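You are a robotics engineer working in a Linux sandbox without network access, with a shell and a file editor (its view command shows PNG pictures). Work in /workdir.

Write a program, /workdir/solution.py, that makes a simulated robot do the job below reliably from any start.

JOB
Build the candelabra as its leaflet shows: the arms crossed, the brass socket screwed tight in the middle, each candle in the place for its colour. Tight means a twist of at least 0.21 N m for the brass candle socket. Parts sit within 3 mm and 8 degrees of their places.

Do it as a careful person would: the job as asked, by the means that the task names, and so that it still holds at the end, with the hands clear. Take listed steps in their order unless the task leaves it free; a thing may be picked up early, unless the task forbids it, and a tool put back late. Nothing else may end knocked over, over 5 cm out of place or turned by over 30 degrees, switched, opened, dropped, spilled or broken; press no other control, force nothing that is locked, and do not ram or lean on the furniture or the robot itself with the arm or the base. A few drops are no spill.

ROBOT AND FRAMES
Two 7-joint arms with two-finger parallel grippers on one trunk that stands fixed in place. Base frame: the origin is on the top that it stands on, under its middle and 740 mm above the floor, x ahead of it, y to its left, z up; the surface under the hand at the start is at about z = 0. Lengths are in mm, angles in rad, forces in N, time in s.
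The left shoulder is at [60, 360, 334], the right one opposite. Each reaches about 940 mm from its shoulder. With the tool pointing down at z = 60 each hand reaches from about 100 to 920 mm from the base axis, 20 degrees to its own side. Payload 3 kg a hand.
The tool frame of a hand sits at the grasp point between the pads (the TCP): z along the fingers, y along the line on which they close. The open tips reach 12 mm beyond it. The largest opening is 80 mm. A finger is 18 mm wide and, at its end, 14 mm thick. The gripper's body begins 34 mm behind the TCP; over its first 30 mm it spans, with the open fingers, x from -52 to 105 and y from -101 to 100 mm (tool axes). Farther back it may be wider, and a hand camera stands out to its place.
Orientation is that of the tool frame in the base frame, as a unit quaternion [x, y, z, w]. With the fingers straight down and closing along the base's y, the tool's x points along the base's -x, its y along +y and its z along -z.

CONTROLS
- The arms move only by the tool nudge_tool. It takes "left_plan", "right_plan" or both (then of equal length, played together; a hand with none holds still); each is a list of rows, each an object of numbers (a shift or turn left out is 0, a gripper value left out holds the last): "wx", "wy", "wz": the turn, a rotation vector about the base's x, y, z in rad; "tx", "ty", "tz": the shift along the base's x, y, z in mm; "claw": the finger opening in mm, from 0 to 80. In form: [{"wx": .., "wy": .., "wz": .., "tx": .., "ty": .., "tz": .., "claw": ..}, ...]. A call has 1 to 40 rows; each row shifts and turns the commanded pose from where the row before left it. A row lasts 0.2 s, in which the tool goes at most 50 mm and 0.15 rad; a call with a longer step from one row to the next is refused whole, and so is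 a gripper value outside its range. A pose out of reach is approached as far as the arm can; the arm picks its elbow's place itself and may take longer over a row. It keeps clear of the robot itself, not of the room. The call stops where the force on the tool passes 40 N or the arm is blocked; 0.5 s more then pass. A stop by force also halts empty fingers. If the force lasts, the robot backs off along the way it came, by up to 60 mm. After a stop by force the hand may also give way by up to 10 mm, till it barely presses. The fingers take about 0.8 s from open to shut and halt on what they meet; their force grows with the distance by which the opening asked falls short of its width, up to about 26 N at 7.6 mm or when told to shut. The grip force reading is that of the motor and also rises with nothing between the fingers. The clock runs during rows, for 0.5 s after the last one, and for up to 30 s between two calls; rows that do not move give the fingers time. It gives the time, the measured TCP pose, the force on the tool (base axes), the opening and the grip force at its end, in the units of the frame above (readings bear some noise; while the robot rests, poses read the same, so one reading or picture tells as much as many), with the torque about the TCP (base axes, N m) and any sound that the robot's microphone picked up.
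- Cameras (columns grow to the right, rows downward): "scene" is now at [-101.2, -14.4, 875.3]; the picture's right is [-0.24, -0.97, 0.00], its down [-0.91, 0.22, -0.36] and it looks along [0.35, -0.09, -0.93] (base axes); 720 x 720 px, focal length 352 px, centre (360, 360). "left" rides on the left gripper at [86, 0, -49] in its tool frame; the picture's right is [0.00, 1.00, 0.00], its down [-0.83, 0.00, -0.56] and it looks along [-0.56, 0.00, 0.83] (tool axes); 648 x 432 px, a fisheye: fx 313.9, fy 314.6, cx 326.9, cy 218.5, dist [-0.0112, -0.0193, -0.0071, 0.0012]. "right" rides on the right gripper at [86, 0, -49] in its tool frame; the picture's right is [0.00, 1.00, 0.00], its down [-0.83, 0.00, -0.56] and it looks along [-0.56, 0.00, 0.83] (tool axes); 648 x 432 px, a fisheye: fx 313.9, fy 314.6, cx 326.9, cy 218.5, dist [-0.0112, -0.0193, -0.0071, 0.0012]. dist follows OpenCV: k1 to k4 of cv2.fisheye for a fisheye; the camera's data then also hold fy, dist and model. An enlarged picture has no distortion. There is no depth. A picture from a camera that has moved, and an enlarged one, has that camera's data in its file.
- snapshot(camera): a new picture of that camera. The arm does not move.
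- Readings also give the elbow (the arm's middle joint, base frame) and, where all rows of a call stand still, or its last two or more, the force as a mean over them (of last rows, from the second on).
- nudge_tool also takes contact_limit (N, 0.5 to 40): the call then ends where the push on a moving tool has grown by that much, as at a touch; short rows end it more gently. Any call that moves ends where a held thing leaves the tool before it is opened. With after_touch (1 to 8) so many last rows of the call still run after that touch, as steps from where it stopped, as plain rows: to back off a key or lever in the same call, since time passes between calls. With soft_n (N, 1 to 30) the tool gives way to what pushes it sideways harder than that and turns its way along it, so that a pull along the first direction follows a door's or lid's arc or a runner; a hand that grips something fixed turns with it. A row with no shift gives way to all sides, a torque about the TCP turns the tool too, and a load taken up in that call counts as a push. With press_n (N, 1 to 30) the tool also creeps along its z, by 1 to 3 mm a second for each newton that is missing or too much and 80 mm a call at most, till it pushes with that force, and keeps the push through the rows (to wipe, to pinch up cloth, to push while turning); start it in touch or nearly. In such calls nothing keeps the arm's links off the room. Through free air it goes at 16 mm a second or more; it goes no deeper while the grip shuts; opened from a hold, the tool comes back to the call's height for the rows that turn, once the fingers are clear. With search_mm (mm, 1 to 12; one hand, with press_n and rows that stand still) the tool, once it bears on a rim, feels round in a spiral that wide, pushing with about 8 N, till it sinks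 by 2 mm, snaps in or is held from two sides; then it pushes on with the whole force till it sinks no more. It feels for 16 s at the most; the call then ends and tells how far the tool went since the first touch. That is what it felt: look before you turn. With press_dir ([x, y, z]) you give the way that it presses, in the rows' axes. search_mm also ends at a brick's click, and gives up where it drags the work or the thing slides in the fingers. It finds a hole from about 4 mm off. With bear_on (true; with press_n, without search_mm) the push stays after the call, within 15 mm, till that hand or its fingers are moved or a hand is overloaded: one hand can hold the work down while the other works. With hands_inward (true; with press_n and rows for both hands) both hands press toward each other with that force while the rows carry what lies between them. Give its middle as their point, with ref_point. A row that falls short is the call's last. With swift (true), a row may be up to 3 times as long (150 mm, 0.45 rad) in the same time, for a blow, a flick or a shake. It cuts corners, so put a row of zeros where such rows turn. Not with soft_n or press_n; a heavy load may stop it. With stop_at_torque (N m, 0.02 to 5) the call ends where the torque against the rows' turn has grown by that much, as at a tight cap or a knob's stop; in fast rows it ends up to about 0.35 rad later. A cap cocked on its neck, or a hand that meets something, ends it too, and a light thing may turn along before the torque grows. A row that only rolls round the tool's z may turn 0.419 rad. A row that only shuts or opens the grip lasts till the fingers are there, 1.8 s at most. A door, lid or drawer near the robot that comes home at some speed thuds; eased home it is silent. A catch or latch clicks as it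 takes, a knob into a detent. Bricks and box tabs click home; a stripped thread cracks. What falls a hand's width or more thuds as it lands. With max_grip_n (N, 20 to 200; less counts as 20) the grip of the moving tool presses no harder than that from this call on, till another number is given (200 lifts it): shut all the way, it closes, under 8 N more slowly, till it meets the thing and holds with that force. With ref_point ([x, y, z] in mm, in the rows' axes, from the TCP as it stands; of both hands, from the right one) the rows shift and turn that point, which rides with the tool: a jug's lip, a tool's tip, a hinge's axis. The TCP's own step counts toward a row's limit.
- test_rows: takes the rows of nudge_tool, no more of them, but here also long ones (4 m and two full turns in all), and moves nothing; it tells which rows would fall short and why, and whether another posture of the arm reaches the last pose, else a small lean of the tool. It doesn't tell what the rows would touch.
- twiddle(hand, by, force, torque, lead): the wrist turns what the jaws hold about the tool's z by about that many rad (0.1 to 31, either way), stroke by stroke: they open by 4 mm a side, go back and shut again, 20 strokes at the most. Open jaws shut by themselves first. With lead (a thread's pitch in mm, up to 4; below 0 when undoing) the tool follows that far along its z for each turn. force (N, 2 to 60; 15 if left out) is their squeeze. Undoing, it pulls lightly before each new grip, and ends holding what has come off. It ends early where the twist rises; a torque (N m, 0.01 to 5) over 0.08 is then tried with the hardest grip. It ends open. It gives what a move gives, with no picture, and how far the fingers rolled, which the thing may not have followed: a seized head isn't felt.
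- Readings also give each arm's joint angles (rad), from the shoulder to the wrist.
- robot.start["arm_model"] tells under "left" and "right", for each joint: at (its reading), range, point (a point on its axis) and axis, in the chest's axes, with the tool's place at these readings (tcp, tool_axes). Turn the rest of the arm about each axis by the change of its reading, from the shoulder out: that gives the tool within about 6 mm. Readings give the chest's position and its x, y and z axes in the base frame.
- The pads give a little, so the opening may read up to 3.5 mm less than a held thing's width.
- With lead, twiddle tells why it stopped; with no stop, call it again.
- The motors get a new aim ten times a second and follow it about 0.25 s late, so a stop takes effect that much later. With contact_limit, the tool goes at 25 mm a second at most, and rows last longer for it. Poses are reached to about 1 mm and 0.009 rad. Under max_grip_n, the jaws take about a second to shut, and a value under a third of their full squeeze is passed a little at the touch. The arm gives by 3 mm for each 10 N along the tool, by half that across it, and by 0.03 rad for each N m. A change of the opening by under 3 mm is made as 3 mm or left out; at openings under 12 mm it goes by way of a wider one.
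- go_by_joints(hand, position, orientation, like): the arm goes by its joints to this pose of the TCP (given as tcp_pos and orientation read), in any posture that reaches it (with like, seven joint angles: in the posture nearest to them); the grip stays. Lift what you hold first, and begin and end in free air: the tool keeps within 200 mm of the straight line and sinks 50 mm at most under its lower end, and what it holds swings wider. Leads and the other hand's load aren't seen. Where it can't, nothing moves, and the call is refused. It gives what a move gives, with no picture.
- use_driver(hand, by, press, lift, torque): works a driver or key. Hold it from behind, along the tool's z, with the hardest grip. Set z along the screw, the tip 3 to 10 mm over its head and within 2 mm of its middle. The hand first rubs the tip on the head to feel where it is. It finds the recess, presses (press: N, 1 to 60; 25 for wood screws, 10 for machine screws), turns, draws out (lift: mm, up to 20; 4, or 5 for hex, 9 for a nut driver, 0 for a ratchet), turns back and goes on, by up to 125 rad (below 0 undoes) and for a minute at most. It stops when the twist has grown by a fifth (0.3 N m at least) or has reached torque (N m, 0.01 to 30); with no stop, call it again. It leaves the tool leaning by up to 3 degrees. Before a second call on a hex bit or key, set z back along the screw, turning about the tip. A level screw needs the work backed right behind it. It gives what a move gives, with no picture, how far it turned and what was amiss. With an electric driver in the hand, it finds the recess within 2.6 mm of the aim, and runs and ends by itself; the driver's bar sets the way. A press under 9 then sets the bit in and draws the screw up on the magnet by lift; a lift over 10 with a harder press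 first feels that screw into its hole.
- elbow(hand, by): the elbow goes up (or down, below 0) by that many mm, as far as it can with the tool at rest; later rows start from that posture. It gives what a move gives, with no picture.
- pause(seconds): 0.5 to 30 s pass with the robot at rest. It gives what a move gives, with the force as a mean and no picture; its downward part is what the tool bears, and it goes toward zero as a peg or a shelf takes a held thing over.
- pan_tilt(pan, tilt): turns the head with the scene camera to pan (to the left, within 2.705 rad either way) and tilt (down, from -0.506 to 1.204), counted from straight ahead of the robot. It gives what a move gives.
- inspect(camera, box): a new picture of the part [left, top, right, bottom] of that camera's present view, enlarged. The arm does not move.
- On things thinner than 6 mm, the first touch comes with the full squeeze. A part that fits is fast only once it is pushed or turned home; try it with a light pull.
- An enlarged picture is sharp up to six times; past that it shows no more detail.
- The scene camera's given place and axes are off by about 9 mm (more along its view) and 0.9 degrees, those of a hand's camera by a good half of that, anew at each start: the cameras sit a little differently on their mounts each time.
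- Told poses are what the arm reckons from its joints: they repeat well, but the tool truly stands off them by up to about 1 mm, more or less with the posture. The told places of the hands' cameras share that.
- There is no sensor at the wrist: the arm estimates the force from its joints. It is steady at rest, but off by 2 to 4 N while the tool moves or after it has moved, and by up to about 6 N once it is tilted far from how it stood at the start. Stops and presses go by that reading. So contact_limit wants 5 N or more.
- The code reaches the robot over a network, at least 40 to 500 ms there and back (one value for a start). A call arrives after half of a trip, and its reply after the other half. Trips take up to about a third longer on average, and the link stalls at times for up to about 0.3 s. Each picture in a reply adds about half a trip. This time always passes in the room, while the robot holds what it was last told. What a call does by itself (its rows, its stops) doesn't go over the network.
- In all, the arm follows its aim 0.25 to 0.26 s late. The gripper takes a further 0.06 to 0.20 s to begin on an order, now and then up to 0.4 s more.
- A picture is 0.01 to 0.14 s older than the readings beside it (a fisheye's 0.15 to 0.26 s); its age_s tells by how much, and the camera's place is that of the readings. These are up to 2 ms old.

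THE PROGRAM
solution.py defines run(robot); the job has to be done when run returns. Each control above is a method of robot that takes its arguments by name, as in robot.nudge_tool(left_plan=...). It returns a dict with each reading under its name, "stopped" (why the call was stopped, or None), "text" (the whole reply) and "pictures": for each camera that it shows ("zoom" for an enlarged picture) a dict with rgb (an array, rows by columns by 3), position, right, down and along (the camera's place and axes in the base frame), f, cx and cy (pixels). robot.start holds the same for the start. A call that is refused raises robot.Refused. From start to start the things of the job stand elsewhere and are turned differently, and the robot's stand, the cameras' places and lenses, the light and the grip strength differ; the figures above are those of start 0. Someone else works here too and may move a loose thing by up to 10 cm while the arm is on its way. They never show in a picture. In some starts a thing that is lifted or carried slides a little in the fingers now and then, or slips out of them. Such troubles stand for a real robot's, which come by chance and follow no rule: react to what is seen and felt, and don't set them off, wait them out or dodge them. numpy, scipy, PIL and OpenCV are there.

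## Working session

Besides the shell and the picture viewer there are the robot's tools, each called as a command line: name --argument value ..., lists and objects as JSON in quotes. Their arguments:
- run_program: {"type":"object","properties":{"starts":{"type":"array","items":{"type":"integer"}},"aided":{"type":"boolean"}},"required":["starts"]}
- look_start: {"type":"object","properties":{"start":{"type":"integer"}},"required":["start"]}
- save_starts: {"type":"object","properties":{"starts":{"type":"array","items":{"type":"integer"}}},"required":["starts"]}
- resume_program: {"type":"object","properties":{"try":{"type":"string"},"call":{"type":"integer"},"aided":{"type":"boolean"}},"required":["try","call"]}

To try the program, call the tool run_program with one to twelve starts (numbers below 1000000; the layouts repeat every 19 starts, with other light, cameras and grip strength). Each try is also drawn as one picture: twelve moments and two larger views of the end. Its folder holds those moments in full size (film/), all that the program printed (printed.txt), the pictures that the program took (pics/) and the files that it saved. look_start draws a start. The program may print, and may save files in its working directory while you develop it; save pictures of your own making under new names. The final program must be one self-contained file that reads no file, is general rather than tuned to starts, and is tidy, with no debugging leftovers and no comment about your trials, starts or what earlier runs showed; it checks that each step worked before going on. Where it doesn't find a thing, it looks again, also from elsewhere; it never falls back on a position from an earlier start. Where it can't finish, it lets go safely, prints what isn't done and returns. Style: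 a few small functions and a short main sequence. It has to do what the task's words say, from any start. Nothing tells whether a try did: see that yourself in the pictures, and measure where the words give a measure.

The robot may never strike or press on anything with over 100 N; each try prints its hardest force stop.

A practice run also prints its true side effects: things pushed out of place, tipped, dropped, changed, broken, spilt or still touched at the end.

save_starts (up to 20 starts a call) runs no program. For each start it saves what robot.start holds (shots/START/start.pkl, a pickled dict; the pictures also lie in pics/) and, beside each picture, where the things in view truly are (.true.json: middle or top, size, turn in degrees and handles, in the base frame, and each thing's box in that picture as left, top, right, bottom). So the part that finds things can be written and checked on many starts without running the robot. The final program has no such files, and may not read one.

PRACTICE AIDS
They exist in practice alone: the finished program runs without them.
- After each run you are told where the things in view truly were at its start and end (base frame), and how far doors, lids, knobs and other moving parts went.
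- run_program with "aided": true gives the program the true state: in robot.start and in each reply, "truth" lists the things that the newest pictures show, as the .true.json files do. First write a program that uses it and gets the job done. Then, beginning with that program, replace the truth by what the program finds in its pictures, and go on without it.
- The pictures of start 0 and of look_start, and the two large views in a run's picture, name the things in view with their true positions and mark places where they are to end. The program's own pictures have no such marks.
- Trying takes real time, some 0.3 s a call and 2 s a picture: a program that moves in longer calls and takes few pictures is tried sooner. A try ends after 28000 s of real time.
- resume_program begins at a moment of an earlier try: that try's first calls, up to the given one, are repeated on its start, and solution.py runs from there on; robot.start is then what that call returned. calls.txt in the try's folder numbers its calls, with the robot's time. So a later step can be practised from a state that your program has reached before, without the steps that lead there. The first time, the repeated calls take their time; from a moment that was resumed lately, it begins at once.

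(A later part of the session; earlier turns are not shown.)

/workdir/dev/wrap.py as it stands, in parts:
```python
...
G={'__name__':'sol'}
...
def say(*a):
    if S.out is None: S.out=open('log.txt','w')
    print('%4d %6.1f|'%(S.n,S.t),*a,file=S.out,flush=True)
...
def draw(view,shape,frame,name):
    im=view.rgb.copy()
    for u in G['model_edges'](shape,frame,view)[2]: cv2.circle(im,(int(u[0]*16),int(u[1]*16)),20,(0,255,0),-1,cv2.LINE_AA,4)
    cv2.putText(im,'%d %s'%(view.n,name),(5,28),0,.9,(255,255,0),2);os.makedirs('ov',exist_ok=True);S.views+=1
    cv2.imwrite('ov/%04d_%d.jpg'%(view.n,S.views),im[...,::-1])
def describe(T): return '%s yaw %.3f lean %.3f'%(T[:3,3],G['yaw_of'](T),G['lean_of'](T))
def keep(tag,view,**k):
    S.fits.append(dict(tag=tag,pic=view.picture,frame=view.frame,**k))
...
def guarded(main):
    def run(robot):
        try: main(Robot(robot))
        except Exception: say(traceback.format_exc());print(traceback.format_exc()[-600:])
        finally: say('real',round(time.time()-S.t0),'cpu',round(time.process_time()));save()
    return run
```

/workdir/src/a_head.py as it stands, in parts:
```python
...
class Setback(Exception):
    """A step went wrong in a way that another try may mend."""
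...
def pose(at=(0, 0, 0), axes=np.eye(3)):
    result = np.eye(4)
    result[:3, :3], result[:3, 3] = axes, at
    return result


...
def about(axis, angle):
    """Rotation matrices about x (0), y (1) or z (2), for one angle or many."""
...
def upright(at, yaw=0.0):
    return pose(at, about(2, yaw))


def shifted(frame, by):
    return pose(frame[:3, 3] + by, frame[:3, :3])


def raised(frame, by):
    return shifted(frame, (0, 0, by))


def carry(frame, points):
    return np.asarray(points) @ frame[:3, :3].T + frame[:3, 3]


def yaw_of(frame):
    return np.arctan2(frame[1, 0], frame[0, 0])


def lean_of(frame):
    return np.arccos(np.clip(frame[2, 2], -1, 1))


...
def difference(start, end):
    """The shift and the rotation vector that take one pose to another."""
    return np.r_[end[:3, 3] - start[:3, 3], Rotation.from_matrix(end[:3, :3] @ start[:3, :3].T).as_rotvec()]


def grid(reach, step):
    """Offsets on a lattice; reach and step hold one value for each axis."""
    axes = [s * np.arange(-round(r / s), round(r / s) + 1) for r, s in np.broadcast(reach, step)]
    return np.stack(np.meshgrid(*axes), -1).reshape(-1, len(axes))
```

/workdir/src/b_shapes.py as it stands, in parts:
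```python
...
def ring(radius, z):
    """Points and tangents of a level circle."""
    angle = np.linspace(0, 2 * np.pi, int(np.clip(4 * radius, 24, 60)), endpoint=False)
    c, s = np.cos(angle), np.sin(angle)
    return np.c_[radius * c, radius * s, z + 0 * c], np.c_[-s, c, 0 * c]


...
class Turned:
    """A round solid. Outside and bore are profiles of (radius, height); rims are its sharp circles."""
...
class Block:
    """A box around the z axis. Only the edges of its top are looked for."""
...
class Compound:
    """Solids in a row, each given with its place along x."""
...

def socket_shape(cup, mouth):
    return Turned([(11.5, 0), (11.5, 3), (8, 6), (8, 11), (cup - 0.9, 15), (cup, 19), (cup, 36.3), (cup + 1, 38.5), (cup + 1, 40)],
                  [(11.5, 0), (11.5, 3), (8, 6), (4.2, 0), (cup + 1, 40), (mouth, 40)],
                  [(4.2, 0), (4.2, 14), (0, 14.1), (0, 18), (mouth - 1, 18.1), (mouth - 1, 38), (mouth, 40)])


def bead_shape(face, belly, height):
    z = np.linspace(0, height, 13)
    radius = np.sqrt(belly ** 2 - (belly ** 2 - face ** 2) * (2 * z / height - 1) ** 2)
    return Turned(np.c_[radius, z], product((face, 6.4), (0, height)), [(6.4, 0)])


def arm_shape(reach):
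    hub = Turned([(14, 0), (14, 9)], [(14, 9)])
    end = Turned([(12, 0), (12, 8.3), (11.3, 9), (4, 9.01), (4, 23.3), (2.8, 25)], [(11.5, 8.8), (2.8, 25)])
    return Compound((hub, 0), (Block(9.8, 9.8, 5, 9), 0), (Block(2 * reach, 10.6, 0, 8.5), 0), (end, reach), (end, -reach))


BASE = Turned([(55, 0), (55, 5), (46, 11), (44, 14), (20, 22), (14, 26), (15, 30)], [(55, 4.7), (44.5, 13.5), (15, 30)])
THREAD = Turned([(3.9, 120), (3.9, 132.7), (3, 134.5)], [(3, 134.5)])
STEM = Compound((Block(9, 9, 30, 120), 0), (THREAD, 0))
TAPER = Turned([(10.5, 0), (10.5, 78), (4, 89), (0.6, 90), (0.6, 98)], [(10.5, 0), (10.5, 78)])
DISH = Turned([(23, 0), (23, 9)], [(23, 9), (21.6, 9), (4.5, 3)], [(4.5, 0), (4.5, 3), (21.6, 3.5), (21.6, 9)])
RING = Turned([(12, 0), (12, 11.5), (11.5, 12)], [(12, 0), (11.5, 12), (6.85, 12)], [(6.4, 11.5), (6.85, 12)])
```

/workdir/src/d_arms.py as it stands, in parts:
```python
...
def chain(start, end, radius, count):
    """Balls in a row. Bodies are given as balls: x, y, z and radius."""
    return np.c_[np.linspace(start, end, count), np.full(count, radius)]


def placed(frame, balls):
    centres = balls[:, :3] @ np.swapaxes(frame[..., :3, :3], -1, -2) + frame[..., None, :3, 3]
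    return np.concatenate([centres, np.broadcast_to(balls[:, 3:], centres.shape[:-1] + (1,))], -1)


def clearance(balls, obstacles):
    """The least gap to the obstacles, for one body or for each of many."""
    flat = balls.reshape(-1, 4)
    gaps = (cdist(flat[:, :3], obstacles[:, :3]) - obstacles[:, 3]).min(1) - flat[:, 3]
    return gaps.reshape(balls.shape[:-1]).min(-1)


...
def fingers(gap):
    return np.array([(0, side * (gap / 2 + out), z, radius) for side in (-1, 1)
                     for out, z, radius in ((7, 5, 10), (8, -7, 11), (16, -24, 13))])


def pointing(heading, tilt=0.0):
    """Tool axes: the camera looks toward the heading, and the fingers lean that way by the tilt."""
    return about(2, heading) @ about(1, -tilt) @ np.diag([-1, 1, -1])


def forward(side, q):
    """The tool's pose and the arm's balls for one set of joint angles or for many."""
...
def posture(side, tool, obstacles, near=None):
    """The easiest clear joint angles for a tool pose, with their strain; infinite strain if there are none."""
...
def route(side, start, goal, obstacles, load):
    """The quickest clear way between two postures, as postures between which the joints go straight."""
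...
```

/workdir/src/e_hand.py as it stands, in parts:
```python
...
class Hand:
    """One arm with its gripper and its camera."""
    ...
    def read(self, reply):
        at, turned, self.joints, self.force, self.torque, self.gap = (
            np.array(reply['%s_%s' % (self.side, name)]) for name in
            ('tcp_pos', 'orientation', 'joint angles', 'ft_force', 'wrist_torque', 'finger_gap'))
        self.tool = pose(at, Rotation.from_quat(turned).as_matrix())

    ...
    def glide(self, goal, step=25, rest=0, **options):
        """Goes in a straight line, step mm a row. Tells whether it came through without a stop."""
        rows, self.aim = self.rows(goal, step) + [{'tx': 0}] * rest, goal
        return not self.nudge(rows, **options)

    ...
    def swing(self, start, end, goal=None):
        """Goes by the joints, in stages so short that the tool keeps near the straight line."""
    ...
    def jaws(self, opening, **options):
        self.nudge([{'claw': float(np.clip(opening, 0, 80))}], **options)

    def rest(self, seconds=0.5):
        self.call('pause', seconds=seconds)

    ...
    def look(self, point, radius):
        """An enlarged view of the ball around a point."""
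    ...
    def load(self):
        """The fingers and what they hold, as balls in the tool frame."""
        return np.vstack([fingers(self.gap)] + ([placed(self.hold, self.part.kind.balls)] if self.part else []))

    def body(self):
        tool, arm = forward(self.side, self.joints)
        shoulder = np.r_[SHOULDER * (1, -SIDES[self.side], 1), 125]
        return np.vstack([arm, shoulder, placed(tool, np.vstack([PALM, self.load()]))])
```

View /workdir/dev/a.png

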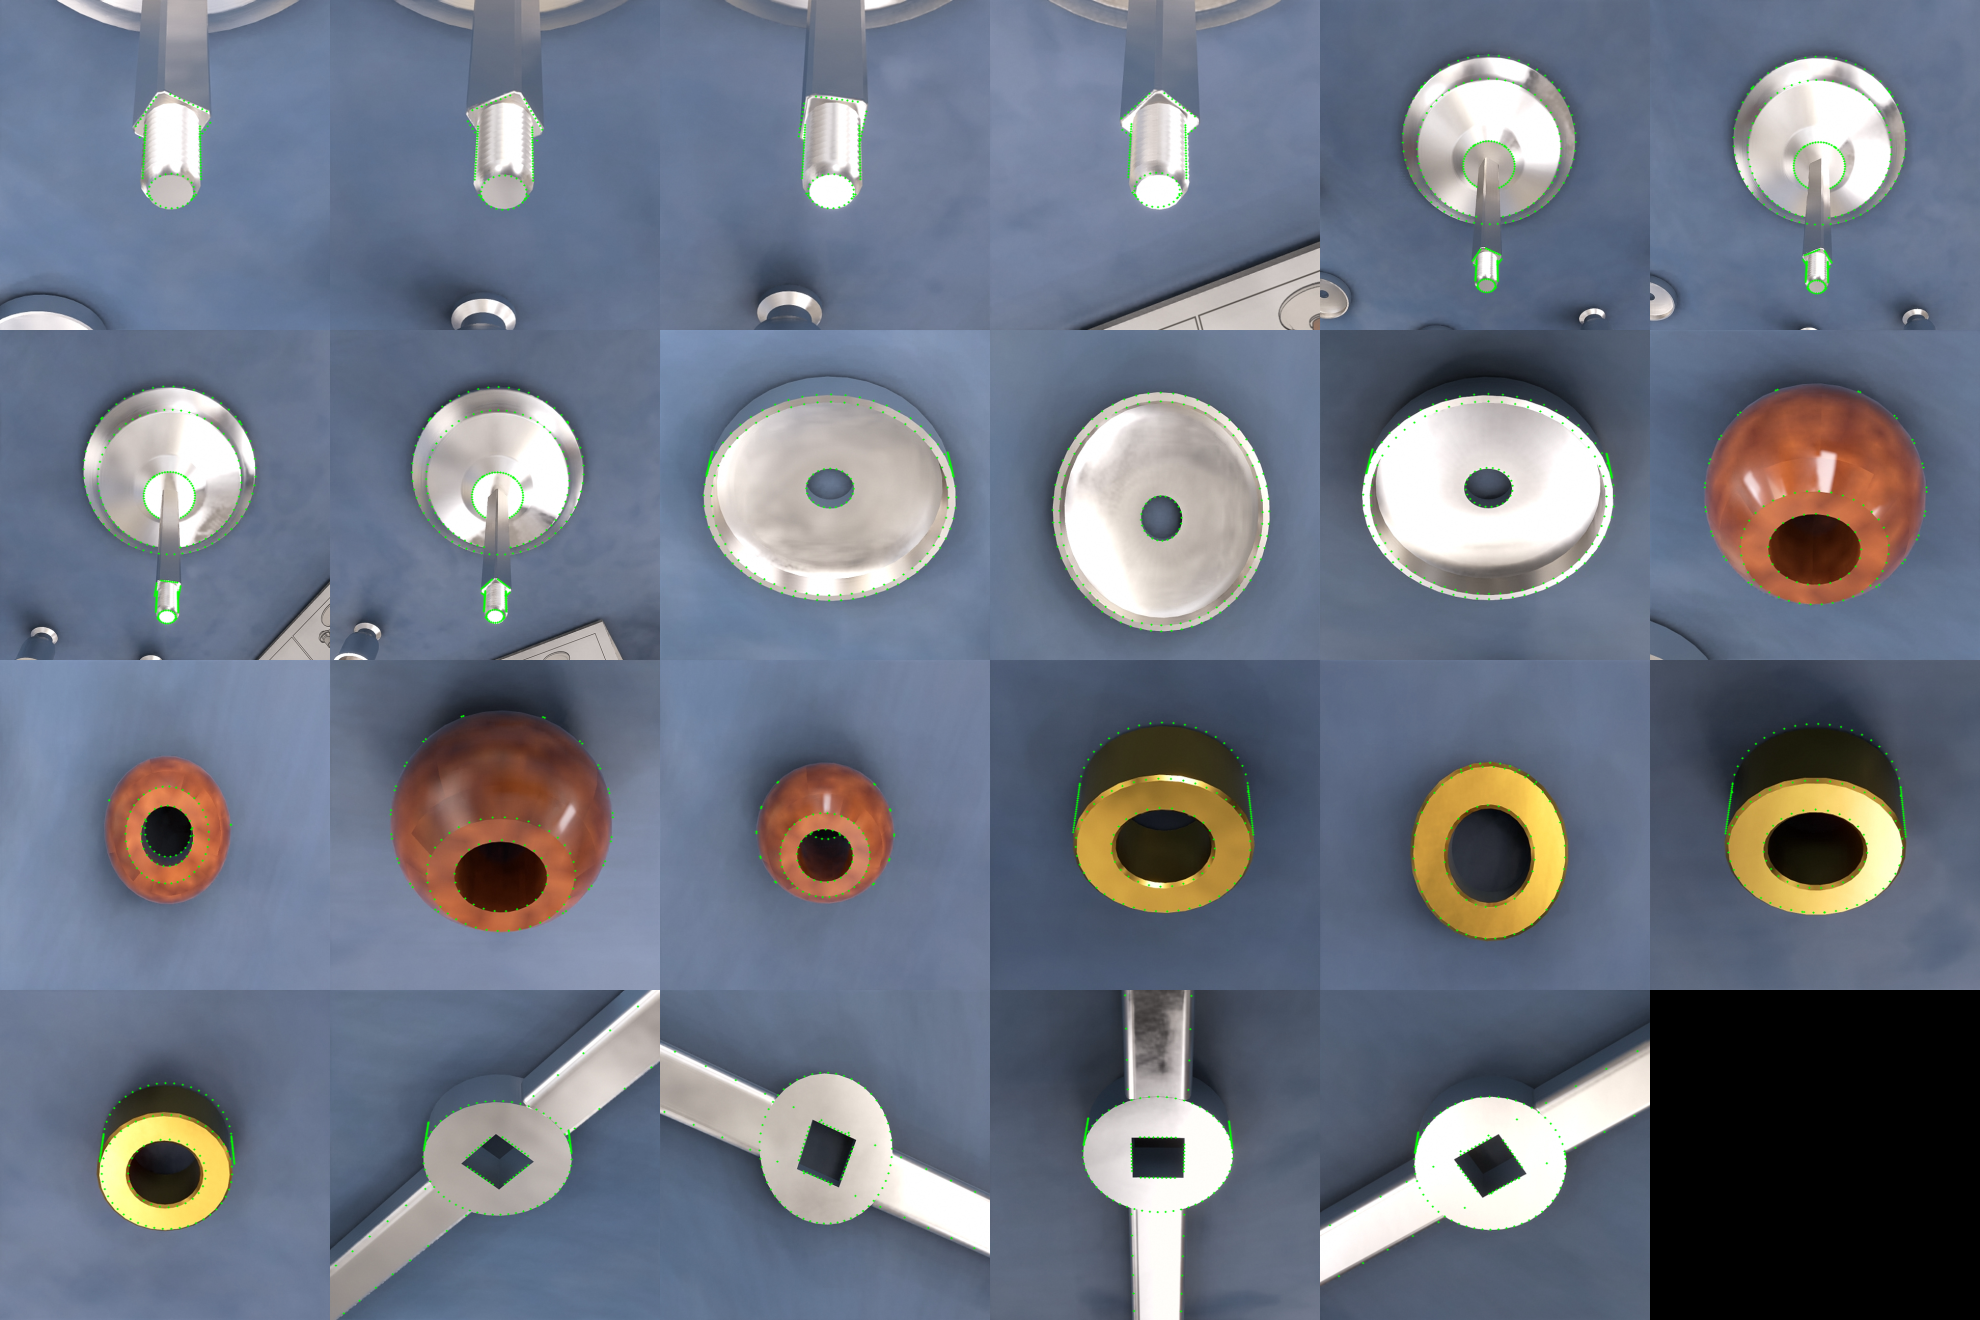

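```bash
cd /workdir; python3 - <<'E'
p='/workdir/src/b_shapes.py';s=open(p).read()
s=s[:s.index('def socket_shape')]+'''def socket_shape(cup, mouth):
    return Turned([(11.5, 0), (11.5, 3), (8, 6), (8, 11), (cup - 0.9, 15), (cup, 19), (cup, 36.3), (cup + 1, 38.5), (cup + 1, 40)],
                  [(11.5, 0), (11.5, 3), (8, 6), (4.2, 0), (cup + 1, 40), (mouth, 40)],
                  [(4.2, 0), (4.2, 14), (0, 14.1), (0, 18), (mouth - 1, 18.1), (mouth - 1, 38), (mouth, 40)])


def bead_shape(face, belly, height):
    z = np.linspace(0, height, 13)
    radius = np.sqrt(belly ** 2 - (belly ** 2 - face ** 2) * (2 * z / height - 1) ** 2)
    return Turned(np.c_[radius, z], product((face, 6.33), (0, height)), [(6.33, 0)])


def arm_shape(reach):
    return Compound((HUB, 0), (Block(9.7, 9.7, 5, 9), 0), (Block(2 * reach, 10.6, 0, 8.3), 0), (ARM_END, reach), (ARM_END, -reach))


BASE = Turned([(54.7, 0), (54.7, 5.7), (46, 11), (44.2, 13.6), (20, 22), (14, 26), (15, 29.5)], [(54.7, 5.7), (44.25, 13.6), (15, 29.5)])
THREAD = Turned([(3.98, 120), (3.98, 132.3), (3, 134)], [(3, 134)])
HUB = Turned([(13.96, 0), (13.96, 9)], [(13.96, 0), (13.96, 9)])
PIN = Turned([(3.96, 3), (3.96, 14.3), (2.8, 16)], [(2.8, 16)])
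ARM_END = Turned([(12, 0), (12, 8.2), (11.3, 9), (3.96, 9.01), (3.96, 23.3), (2.8, 25)], [(11.9, 0), (11.55, 8.6), (2.8, 25)])
DISH = Turned([(22.9, 0), (22.9, 9)], [(22.92, 9), (21.57, 9), (4.54, 3)], [(4.5, 0), (4.5, 3), (21.6, 3.5), (21.6, 9)])
RING = Turned([(11.9, 0), (11.9, 11.5), (11.45, 12)], [(11.87, 0.2), (11.44, 12), (6.81, 12)], [(6.4, 11.5), (6.81, 12)])
TAPER = Turned([(10.5, 0), (10.5, 78), (4, 89), (0.6, 90), (0.6, 98)], [(10.5, 0), (10.5, 78)])
'''
open(p,'w').write(s)
E
cat > src/f_parts.py <<'E'
# ---------------------------------------------------------------- the parts and the leaflet's steps

@dataclass(eq=False)
class Kind:
    name: str
    shape: object
    balls: np.ndarray
    height: float
    width: float        # between the fingers
    grip: float         # height on the part of the pads' middle
    colour: str
    keyed: bool = False


@dataclass(eq=False)
class Part:
    kind: Kind
    frame: np.ndarray
    seated: bool = False

    def balls(self):
        return placed(self.frame, self.kind.balls)

    def middle(self):
        return carry(self.frame, (0, 0, self.kind.height / 2))


@dataclass(eq=False)
class Seat:
    """A part's place in the frame of the foot, and the peg or cup that takes it."""
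    kind: Kind
    place: np.ndarray
    peg: object
    peg_place: np.ndarray
    entry: float        # height of the peg's top over the place
    drop: float = 0.0   # how far the part has to slide by itself, since the peg would meet the palm


def post(low, high, radius, count):
    return chain((0, 0, low), (0, 0, high), radius, count)


def arm_kind(name, reach):
    ends = [(x, 0, z, radius) for x in (-reach, reach) for z, radius in ((4, 13), (19, 6))]
    balls = np.vstack([chain((-reach, 0, 4), (reach, 0, 4), 7, reach // 6), ends, [(0, 0, 2, 14)]])
    return Kind(name, arm_shape(reach), balls, 9, 28, 11, 'pale', True)


def candle_kind(colour):
    return Kind(colour + ' candle', TAPER, post(8, 86, 11, 8), 90, 21, 67, colour)


FOOT = Kind('foot', Compound((BASE, 0), (Block(8.82, 8.82, 29.5, 119.5), 0), (THREAD, 0)),
            np.vstack([post(35, 128, 6.5, 13), [(0, 0, 5, 26)], np.insert(ring(38, 0)[0][::6], 3, 19, 1)]), 134, 9, 106, 'pale', True)
LONG_BEAD = Kind('long bead', bead_shape(10.55, 12.95, 34), post(10, 24, 14, 3), 34, 26, 21, 'wood')
ROUND_BEAD = Kind('round bead', bead_shape(10.12, 16.41, 26), post(13, 13, 17, 1), 26, 33, 15, 'wood')
LONG_ARM, SHORT_ARM = arm_kind('long arm', 100), arm_kind('short arm', 68)
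COLLAR = Kind('brass collar', RING, post(6, 6, 13.5, 1), 12, 24, 11, 'brass')
PAN = Kind('drip pan', DISH, np.insert(ring(15, 3)[0][::8], 3, 10, 1), 9, 46, 11, 'pale')
BRASS_SOCKET = Kind('brass socket', socket_shape(15, 11.85), post(10, 29, 17, 3), 40, 30, 26, 'brass')
SILVER_SOCKET = Kind('silver socket', socket_shape(13.75, 11.85), post(10, 29, 16, 3), 40, 27.5, 26, 'pale')
RED, CREAM, ORANGE = map(candle_kind, ('red', 'cream', 'orange'))


def leaflet_steps():
    """The seats in the leaflet's order. The long arm lies along x and the short one along y."""
    steps, z, palm = [], 29.5, 33
    for kind in (LONG_BEAD, LONG_ARM, ROUND_BEAD, SHORT_ARM, COLLAR, PAN, BRASS_SOCKET):
        place = upright((0, 0, z), np.pi / 2 * (kind is SHORT_ARM))
        steps.append(Seat(kind, place, FOOT.shape, np.eye(4), FOOT.height - z, max(FOOT.height - z - kind.grip - palm, 0)))
        z += 3 if kind is PAN else kind.height
    arms = [(steps[1].place, 100), (steps[3].place, 68)]
    ends = [place @ pose((x, 0, 0)) for place, reach in arms for x in (reach, -reach)]
    steps += [Seat(PAN, raised(end, 9), ARM_END, end, 16) for end in ends]
    steps += [Seat(SILVER_SOCKET, raised(end, 12), Compound((DISH, 0), (PIN, 0)), raised(end, 9), 13) for end in ends]
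    sockets = [(RED, steps[6]), (CREAM, steps[-2]), (CREAM, steps[-1]), (ORANGE, steps[-4]), (ORANGE, steps[-3])]
    return steps + [Seat(kind, raised(cup.place, 18), cup.kind.shape, cup.place, 22) for kind, cup in sockets]


STEPS = leaflet_steps()
E
cat > src/g_cell.py <<'E'
# ---------------------------------------------------------------- planning moves

PARKED = np.array([-0.95, -0.5, 0, 2.35, 0, 0.3, 0])
HEADINGS = np.arange(24) * np.pi / 12
HOVER = 50


class Cell:
    """The two hands and what is known to stand on the table."""

    def __init__(self, robot):
        self.hands = [Hand(robot, side) for side in SIDES]
        self.room = np.vstack([TRUNK])
        self.parts = []
        self.foot = None
        self.chance = np.random.default_rng(0)
        self.setbacks = 0

    def other(self, hand):
        return self.hands[hand is self.hands[0]]

    def things(self, *without):
        """The balls of the room and of the parts on the table."""
        return np.vstack([self.room] + [part.balls() for part in self.parts if part not in without])

    def obstacles(self, hand, *without):
        """What stands in a hand's way while the other arm is parked."""
        return np.vstack([self.things(hand.part, *without), self.other(hand).body(PARKED)])


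def travel(cell, hand, q, goal=None):
    """Parks the other arm and takes this one to a posture."""
    other = cell.other(hand)
    for mover, end, tool in ((other, PARKED, None), (hand, q, goal)):
        if mover is hand or norm(other.tool - forward(other.side, PARKED)[0]) > 15:
            obstacles = np.vstack([TABLE, cell.things(mover.part), cell.other(mover).body()])
            way = route(mover.side, mover.joints, end, obstacles, mover.load())
            for n in range(1, len(way)):
                mover.swing(way[n - 1], way[n], tool if n == len(way) - 1 else None)


class Reach:
    """Rates tool poses that a hand comes down to from a hover, among given obstacles."""

    def __init__(self, cell, hand, obstacles, gap, hover, touched=TABLE):
        self.cell, self.hand, self.obstacles, self.hover = cell, hand, obstacles, hover
        self.body, self.touched, self.known = np.vstack([PALM, fingers(gap)]), touched, {}

    def __call__(self, tool):
        key = (np.round(tool, 2) + 0.0).tobytes()
        if key not in self.known:
            self.known[key] = self.rate(tool)
        return self.known[key]

    def rate(self, tool):
        """The cost of a tool pose, and the posture for the hover."""
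        side, way = self.hand.side, np.array([raised(tool, z) for z in np.linspace(0, self.hover, 4)])
        room = clearance(placed(way, self.body), self.obstacles).min()
        if min(room, clearance(placed(tool, PALM), self.touched)) < 3:
            return np.inf, None
        obstacles = np.vstack([TABLE, self.obstacles])
        low, low_strain = posture(side, tool, obstacles)
        high, high_strain = (None, np.inf) if low is None else posture(side, way[-1], obstacles, low)
        if high is None or abs(high - low).max() > 0.9:
            return np.inf, None
        whim = self.cell.setbacks * self.cell.chance.random()
        return max(low_strain, high_strain) + 0.12 * max(25 - room, 0) + 0.05 * abs(high - self.hand.joints).max() + whim, high


def grasps(part, tilts):
    """Tool poses that hold a part by its sides, with the finger tips off the table."""
    kind, axis = part.kind, part.frame[:3, 2]
    if kind.keyed:
        slants = np.arange(4) * np.pi / 2 if kind is FOOT else [end + off for end in (0, np.pi) for off in (-0.5, -0.25, 0, 0.25, 0.5)]
        headings = yaw_of(part.frame) + np.array(slants)
    else:
        headings = HEADINGS if abs(axis[2]) > 0.8 else np.arctan2(axis[1], axis[0]) + np.array([0, np.pi])
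    for heading, tilt in product(headings, tilts):
        pads = carry(part.frame, (0, 0, kind.grip))
        pads[2] = max(pads[2], 9 * (np.cos(tilt) + abs(np.sin(tilt))) + 1.8)
        yield pose(pads, pointing(heading, tilt)) @ pose((0, 0, -3))


def poses_of(kind, frame):
    """The poses in which a part fills the same place."""
    return [frame @ upright((0, 0, 0), yaw) for yaw in ((0, np.pi) if kind.keyed else HEADINGS)]


def seat_reach(cell, hand, seat, obstacles):
    axis = (cell.foot.frame @ seat.place)[:2, 3]
    beside = obstacles[norm(obstacles[:, :2] - axis, axis=1) > 17]
    return Reach(cell, hand, beside, seat.kind.width + 12, seat.entry - seat.drop + 75)


@dataclass
class Move:
    cost: float
    hand: Hand
    part: Part
    grasp: np.ndarray       # the tool in the frame of the part
    pick: np.ndarray        # posture over the part
    goal: np.ndarray        # the part's pose when it is let go
    put: np.ndarray         # posture over the goal


def moves(cell, hand, part, tilts, goals, put, extra=np.zeros((0, 4))):
    """The ways in which a hand can take a part to one of the goals."""
    pick = Reach(cell, hand, np.vstack([cell.obstacles(hand, part), extra]), part.kind.width + 16, HOVER, np.vstack([TABLE, part.balls()]))
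    busy = norm(hand.tool - forward(hand.side, PARKED)[0]) > 15
    for tool in grasps(part, tilts):
        pick_cost, over_part = pick(tool)
        grasp = inv(part.frame) @ tool
        for goal in goals if over_part is not None else ():
            put_cost, over_goal = put(goal @ grasp)
            if over_goal is not None:
                cost = pick_cost + put_cost + 0.15 * abs(over_goal - over_part).max() - 0.4 * busy
                yield Move(cost, hand, part, grasp, over_part, goal, over_goal)


def cheapest(found):
    return min(found, key=lambda move: move.cost, default=None)


def plan_seating(cell, parts, seat, extra=np.zeros((0, 4))):
    """The best way to take one of the parts straight from above and seat it, or None."""
    goals = poses_of(seat.kind, raised(cell.foot.frame @ seat.place, seat.drop))
    found = []
    for hand in cell.hands:
        put = seat_reach(cell, hand, seat, np.vstack([cell.obstacles(hand), extra]))
        for part in parts:
            if lean_of(part.frame) < 0.3:
                found += moves(cell, hand, part, [0], goals, put, extra)
    return cheapest(found)


def finished(foot):
    """The balls of the whole candelabra on a foot."""
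    return np.vstack([placed(foot, FOOT.balls)] + [placed(foot @ seat.place, seat.kind.balls) for seat in STEPS])


def free_spots(cell, part):
    """A few places on the table with much room around them, the nearer the better."""
    spots = np.c_[grid((180, 400), 20) + (370, 0)]
    obstacles = np.vstack([cell.things(part)] + ([] if part is cell.foot else [finished(cell.foot.frame)]))
    obstacles = obstacles[obstacles[:, 2] - obstacles[:, 3] < 250]
    gaps = cdist(spots, obstacles[:, :2]) - obstacles[:, 3]
    size = (norm(part.kind.balls[:, :2], axis=1) + part.kind.balls[:, 3]).max()
    tall = obstacles[:, 2] + obstacles[:, 3] > 55
    merit = np.minimum(gaps.min(1) - size, 50) + np.minimum(gaps[:, tall].min(1), 220 if part is cell.foot else 130) / 2
    merit -= 0.03 * norm(spots - part.frame[:2, 3], axis=1)
    merit -= 0.5 * np.maximum(320 - cdist(spots, [(60, 360), (60, -360)]).min(1), 0)
    merit[gaps.min(1) < size + 12] = -np.inf
    for _ in range(4):
        best = merit.argmax()
        if merit[best] > -np.inf:
            yield np.r_[spots[best], 0]
        merit[norm(spots - spots[best], axis=1) < 90] = -np.inf


def plan_setting_aside(cell, part):
    """The best way to stand a part on a free spot; failing that, to lay it there for another go."""
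    kind = part.kind
    for lying, spot in product((False, True), list(free_spots(cell, part))):
        frame = pose(spot + (0, 0, kind.width / 2), about(1, np.pi / 2)) if lying else pose(spot)
        goals = [pose(frame[:3, 3], about(2, yaw) @ frame[:3, :3]) for yaw in HEADINGS]
        found = []
        for hand in cell.hands:
            put = Reach(cell, hand, cell.obstacles(hand, part), kind.width + 16, HOVER)
            found += moves(cell, hand, part, (0, 0.25, 0.5, -0.25, -0.5, -0.7), goals, put)
        if found:
            return cheapest(found)
    raise Setback('no way to take hold of the ' + kind.name)
E
python3 - <<'E'
p='/workdir/src/e_hand.py';s=open(p).read()
s=s.replace('''    def body(self):
        tool, arm = forward(self.side, self.joints)
''','''    def body(self, joints=None):
        tool, arm = forward(self.side, self.joints if joints is None else joints)
''');open(p,'w').write(s)
E
cat > src/h_work.py <<'E'
# ---------------------------------------------------------------- handling the parts

def measure(shape, frame, view, reach, slack, yaws=(0,), step=0.7):
    """Fits a shape near the frame where it is expected. Reach is how far to search along each axis."""
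    frames = [pose(frame[:3, 3], about(2, yaw) @ frame[:3, :3]) for yaw in yaws]
    return fit(shape, frames, view, grid(reach, step), slack, blur_mm=0.6 * step)


def locate(hand, part):
    """Looks closely at a part and corrects its pose."""
    kind = part.kind
    centre = carry(part.frame, (0, 0, max(kind.height - 30, kind.height / 2)))
    view = hand.look(centre, 42)
    turns = kind.keyed or abs(part.frame[2, 2]) < 0.8
    frame, seen = measure(kind.shape, part.frame, view, (13, 13, 0), (3, 3, 0.5, 0, 0, 0.1 * turns), (-0.08, 0, 0.08) if turns else (0,))
    if seen < 0.45:
        raise Setback('the %s is not where it was' % kind.name)
    part.frame = frame


def take(cell, move):
    hand, part = move.hand, move.part
    if abs(hand.gap - part.kind.width - 16) > 3:
        hand.jaws(part.kind.width + 16)
    travel(cell, hand, move.pick, raised(part.frame @ move.grasp, HOVER))
    hand.rest()
    locate(hand, part)
    tool = part.frame @ move.grasp
    if not (hand.glide(raised(tool, 22)) and hand.glide(tool, 5, contact_limit=10)):
        raise Setback('the fingers met something beside the ' + part.kind.name)
    hand.jaws(0)
    hand.part, hand.hold = part, inv(hand.tool) @ part.frame
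    if abs(hand.gap + 1 - part.kind.width) > 3.5:
        raise Setback('the fingers missed the ' + part.kind.name)
    hand.glide(raised(tool, 45), 12)


def measure_hold(hand, view):
    """Finds how the held part sits in the fingers."""
    kind, tool = hand.part.kind, view.told @ inv(hand.camera)
    axes, pivot = tool[:3, :3], pose((0, 0, 3))
    frames = [tool @ pivot @ pose(axes=about(1, lean)) @ inv(pivot) @ hand.hold for lean in (0, -0.12, 0.12)]
    offsets = (grid((3, 1, 5), 0.7) + (0, 0, 2)) @ axes.T
    frame, seen = fit(kind.shape, frames, view, offsets, (2, 2, 2, 0.01, 0.05, 0.05 * kind.keyed), axes)
    if seen < 0.3:
        raise Setback('the %s does not sit well in the fingers' % kind.name)
    hand.hold = inv(tool) @ frame


def measure_peg(cell, hand, seat, goal):
    """Looks at the peg from two heights and at the held part. Gives the part's place."""
    peg = cell.foot.frame @ seat.peg_place
    top = (cell.foot.frame @ raised(seat.place, seat.entry))[:3, 3]
    on_stem = seat.peg is FOOT.shape
    hand.rest(0.8)
    far = hand.look(top - (0, 0, 75), 80) if on_stem else hand.look(top - (0, 0, 10), 40)
    slack = (2, 2, 0.6, 0.002, 0.002, 0.05 * on_stem)
    found, seen = measure(seat.peg, peg, far, (11, 11, 0), slack)
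    if seen < 0.25:
        raise Setback('the place for the %s is not where it was' % seat.kind.name)
    shift = (found - peg)[:3, 3] * (1, 1, 0)
    hand.glide(shifted(raised(goal, seat.entry - seat.drop + 28), shift) @ inv(hand.hold), rest=3)
    measure_hold(hand, hand.look(carry(hand.tool @ hand.hold, (0, 0, hand.part.kind.height / 2)), 34))
    near = hand.look(top + shift - (0, 0, 8), 18 if on_stem else 28)
    found, seen = refine(seat.peg, found, [far, near], slack)
    tip = carry(found @ inv(seat.peg_place) @ seat.place, (0, 0, seat.entry))
    return upright(tip - (0, 0, seat.entry), yaw_of(goal) + difference(peg, found)[5])


def line_up(hand, tool):
    """Goes to a tool pose and takes out what the joints' friction leaves."""
    hand.glide(tool, 12, rest=1)
    for _ in range(3):
        miss = (tool - hand.tool)[:3, 3] * (1, 1, 0)
        if norm(miss) < 0.3:
            break
        hand.glide(shifted(hand.aim, miss), rest=1)


def let_go(hand):
    hand.jaws(hand.part.kind.width + 12)
    hand.part.frame = hand.tool @ hand.hold
    hand.part = None


def put_on(cell, move, seat):
    hand, part = move.hand, move.part
    travel(cell, hand, move.put, raised(move.goal @ move.grasp, seat.entry - seat.drop + 75))
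    place = measure_peg(cell, hand, seat, move.goal)
    if not part.kind.keyed:
        place = upright(place[:3, 3], yaw_of(hand.tool @ hand.hold))
    line_up(hand, raised(place, seat.entry + 2.5) @ inv(hand.hold))
    hand.glide(raised(hand.aim, seat.drop - seat.entry - 2), 2.5, contact_limit=7)
    let_go(hand)
    hand.glide(raised(hand.aim, seat.entry - seat.drop + 30), 15, rest=1)
    part.frame = place
    view = hand.look(carry(place, (0, 0, max(part.kind.height - 30, part.kind.height / 2))), 42)
    part.frame, seen = measure(part.kind.shape, place, view, (1.4, 1.4, 8), (0.3, 0.3, 3, 0.03, 0.03, 0.05 * part.kind.keyed))
    part.seated = True


def set_aside(cell, part):
    move = plan_setting_aside(cell, part)
    hand = move.hand
    take(cell, move)
    tool = move.goal @ move.grasp
    travel(cell, hand, move.put, raised(tool, HOVER))
    hand.glide(raised(tool, 12))
    hand.glide(raised(tool, -1), 2.5, contact_limit=6)
    let_go(hand)
    part.frame = move.goal
    hand.glide(raised(tool, HOVER), 15)
E
cat >> dev/wrap.py <<'E'
def trace():
    fit0,refine0=G['fit'],G['refine'];depth=[0]
    names={id(v.shape):k for k,v in G.items() if isinstance(v,G['Kind'])}
    def caller():
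        f=sys._getframe(2)
        while f.f_code.co_name in('measure','<listcomp>','<genexpr>'): f=f.f_back
        return f.f_code.co_name
    def fit(shape,frames,view,*a,**k):
        depth[0]+=1;T,s=fit0(shape,frames,view,*a,**k);depth[0]-=1;c=caller();name=names.get(id(shape),'peg')
        if c not in QUIET:
            say('   fit',c,name,'pic',view.n,describe(T),'moved',T[:3,3]-frames[0][:3,3],'seen %.2f'%s);draw(view,shape,T,'%s %s %.2f'%(c,name,s));keep(c,view,name=name,T=T,guess=frames[0],seen=s)
        return T,s
    def refine(shape,frame,views,*a,**k):
        T,s=refine0(shape,frame,views,*a,**k)
        if not depth[0]:
            c=caller();name=names.get(id(shape),'peg')
            if c not in QUIET: say('   refine',c,name,describe(T),'moved',T[:3,3]-frame[:3,3],'seen %.2f'%s);draw(views[-1],shape,T,'%s %s %.2f'%(c,name,s));keep(c+'_near',views[-1],name=name,T=T,guess=frame,seen=s)
        return T,s
    G['fit'],G['refine']=fit,refine
QUIET={'identify','find_leaflet'}
trace()
E
cat > solution.py <<'E'
import sys; sys.path.insert(0,'/workdir/dev')
import wrap; from wrap import say,keep,draw,describe
globals().update({k:v for k,v in wrap.G.items() if not k.startswith('__')})
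def main(robot):
    cell=Cell(robot);L,R=cell.hands;r=np.radians
    L.mount=np.load('/workdir/dev/mL0.npy')
    cell.room=np.vstack([TRUNK,chain((440,50,60),(464,245,60),45,6),chain((560,-200,60),(560,-560,60),50,8),chain((620,-200,200),(620,-560,200),70,8),[(1e7+690,0,0,1e7)]])
    P=lambda k,x,y,a=0:Part(k,upright((x,y,0),r(a)))
    cell.foot=P(FOOT,365,-228,-72)
    cell.parts=[cell.foot,P(LONG_BEAD,294,277),P(ROUND_BEAD,251,-154),P(LONG_ARM,254,0,-6),P(SHORT_ARM,567,180,-128),P(COLLAR,514,-45),P(PAN,179,-148),P(PAN,177,-228),P(PAN,204,-335),P(SILVER_SOCKET,576,-143),P(SILVER_SOCKET,429,-392),P(SILVER_SOCKET,331,-403)]
    a=np.arctan2(11,38.8);cell.parts.append(Part(BRASS_SOCKET,pose((349.2,338.5,13),about(2,a)@about(1,np.pi/2-.07))))
    R.glide(shifted(R.aim,(-100,0,100)))
    hands=cell.hands
    import types
    for seat in STEPS[:7]:
        say('=====',seat.kind.name)
        parts=[p for p in cell.parts if p.kind is seat.kind and not p.seated]
        if seat.kind is BRASS_SOCKET: set_aside(cell,parts[0])
        move=plan_seating(cell,parts,seat)
        take(cell,move);put_on(cell,move,seat)
moves0=wrap.G['moves']
wrap.G['moves']=lambda cell,hand,*a:moves0(cell,hand,*a) if hand.side=='left' else []
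run=wrap.guarded(main)
E
python3 -c "import solution"
```

```text
(no output)
```

run_program --starts '[0]'

```text
start 0: the program ran to its end; ended at 24 s after 13 calls; force stops 0; side effects: cb sleeve is still touched; picture: runs/009_start0/film.png
truly, at the start (base frame, mm): candelabra foot middle [365.0, -228.0, 67.0], turned -72.0 degrees; long wooden bead middle [294.0, 277.0, 17.0], turned -40.0 degrees; long candle arm middle [254.0, 0.0, 13.0], turned -6.0 degrees; round wooden bead middle [251.0, -154.0, 13.0], turned 72.0 degrees; short candle arm middle [567.0, 180.0, 13.0], turned -128.0 degrees; brass collar middle [514.0, -45.0, 6.0], turned -167.0 degrees; drip pan middle [179.0, -148.0, 5.0], turned 23.0 degrees; drip pan middle [204.0, -335.0, 5.0], turned 81.0 degrees; silver candle socket middle [576.0, -143.0, 20.0], turned 11.0 degrees; drip pan middle [285.0, -600.0, 5.0], turned 72.0 degrees; silver candle socket middle [429.0, -392.0, 20.0], turned -42.0 degrees; silver candle socket middle [331.0, -403.0, 20.0], turned 121.0 degrees; drip pan middle [177.0, -228.0, 5.0], turned -89.0 degrees; red dinner candle middle [452.0, 149.0, 50.0], turned -97.0 degrees; cream dinner candle middle [464.0, 240.0, 50.0], turned -97.0 degrees; cream dinner candle middle [446.0, 104.0, 50.0], turned -97.0 degrees
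truly, at the end (base frame, mm): candelabra foot middle [365.0, -228.0, 67.0], turned -72.0 degrees; long wooden bead middle [294.0, 278.0, 62.0], turned -41.0 degrees; long candle arm middle [254.0, 0.0, 13.0], turned -6.0 degrees; round wooden bead middle [251.0, -154.0, 13.0], turned 72.0 degrees; short candle arm middle [567.0, 180.0, 13.0], turned -128.0 degrees; brass collar middle [514.0, -45.0, 6.0], turned -167.0 degrees; drip pan middle [179.0, -148.0, 5.0], turned 23.0 degrees; drip pan middle [204.0, -335.0, 5.0], turned 81.0 degrees; silver candle socket middle [576.0, -143.0, 20.0], turned 11.0 degrees; silver candle socket middle [429.0, -392.0, 20.0], turned -42.0 degrees; silver candle socket middle [331.0, -403.0, 20.0], turned 121.0 degrees; drip pan middle [177.0, -228.0, 5.0], turned -89.0 degrees; red dinner candle middle [452.0, 149.0, 50.0], turned -97.0 degrees; cream dinner candle middle [464.0, 240.0, 50.0], turned -97.0 degrees; cream dinner candle middle [446.0, 104.0, 50.0], turned -97.0 degrees; orange dinner candle middle [458.0, 195.0, 50.0], turned -97.0 degrees
   take(cell,move);put_on(cell,move,seat)
                    ~~~~~~^^^^^^^^^^^^^^^^
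  File "/workdir/src/h_work.py", line 88, in put_on
    travel(cell, hand, move.put, raised(move.goal @ move.grasp, seat.entry - seat.drop + 75))
    ~~~~~~^^^^^^^^^^^^^^^^^^^^^^^^^^^^^^^^^^^^^^^^^^^^^^^^^^^^^^^^^^^^^^^^^^^^^^^^^^^^^^^^^^^
  File "/workdir/src/g_cell.py", line 37, in travel
    way = route(mover.side, mover.joints, end, obstacles, mover.load())
  File "/workdir/src/d_arms.py", line 123, in route
    raise Setback('no clear way for the %s arm' % side)
sol.Setback: no clear way for the left arm
```

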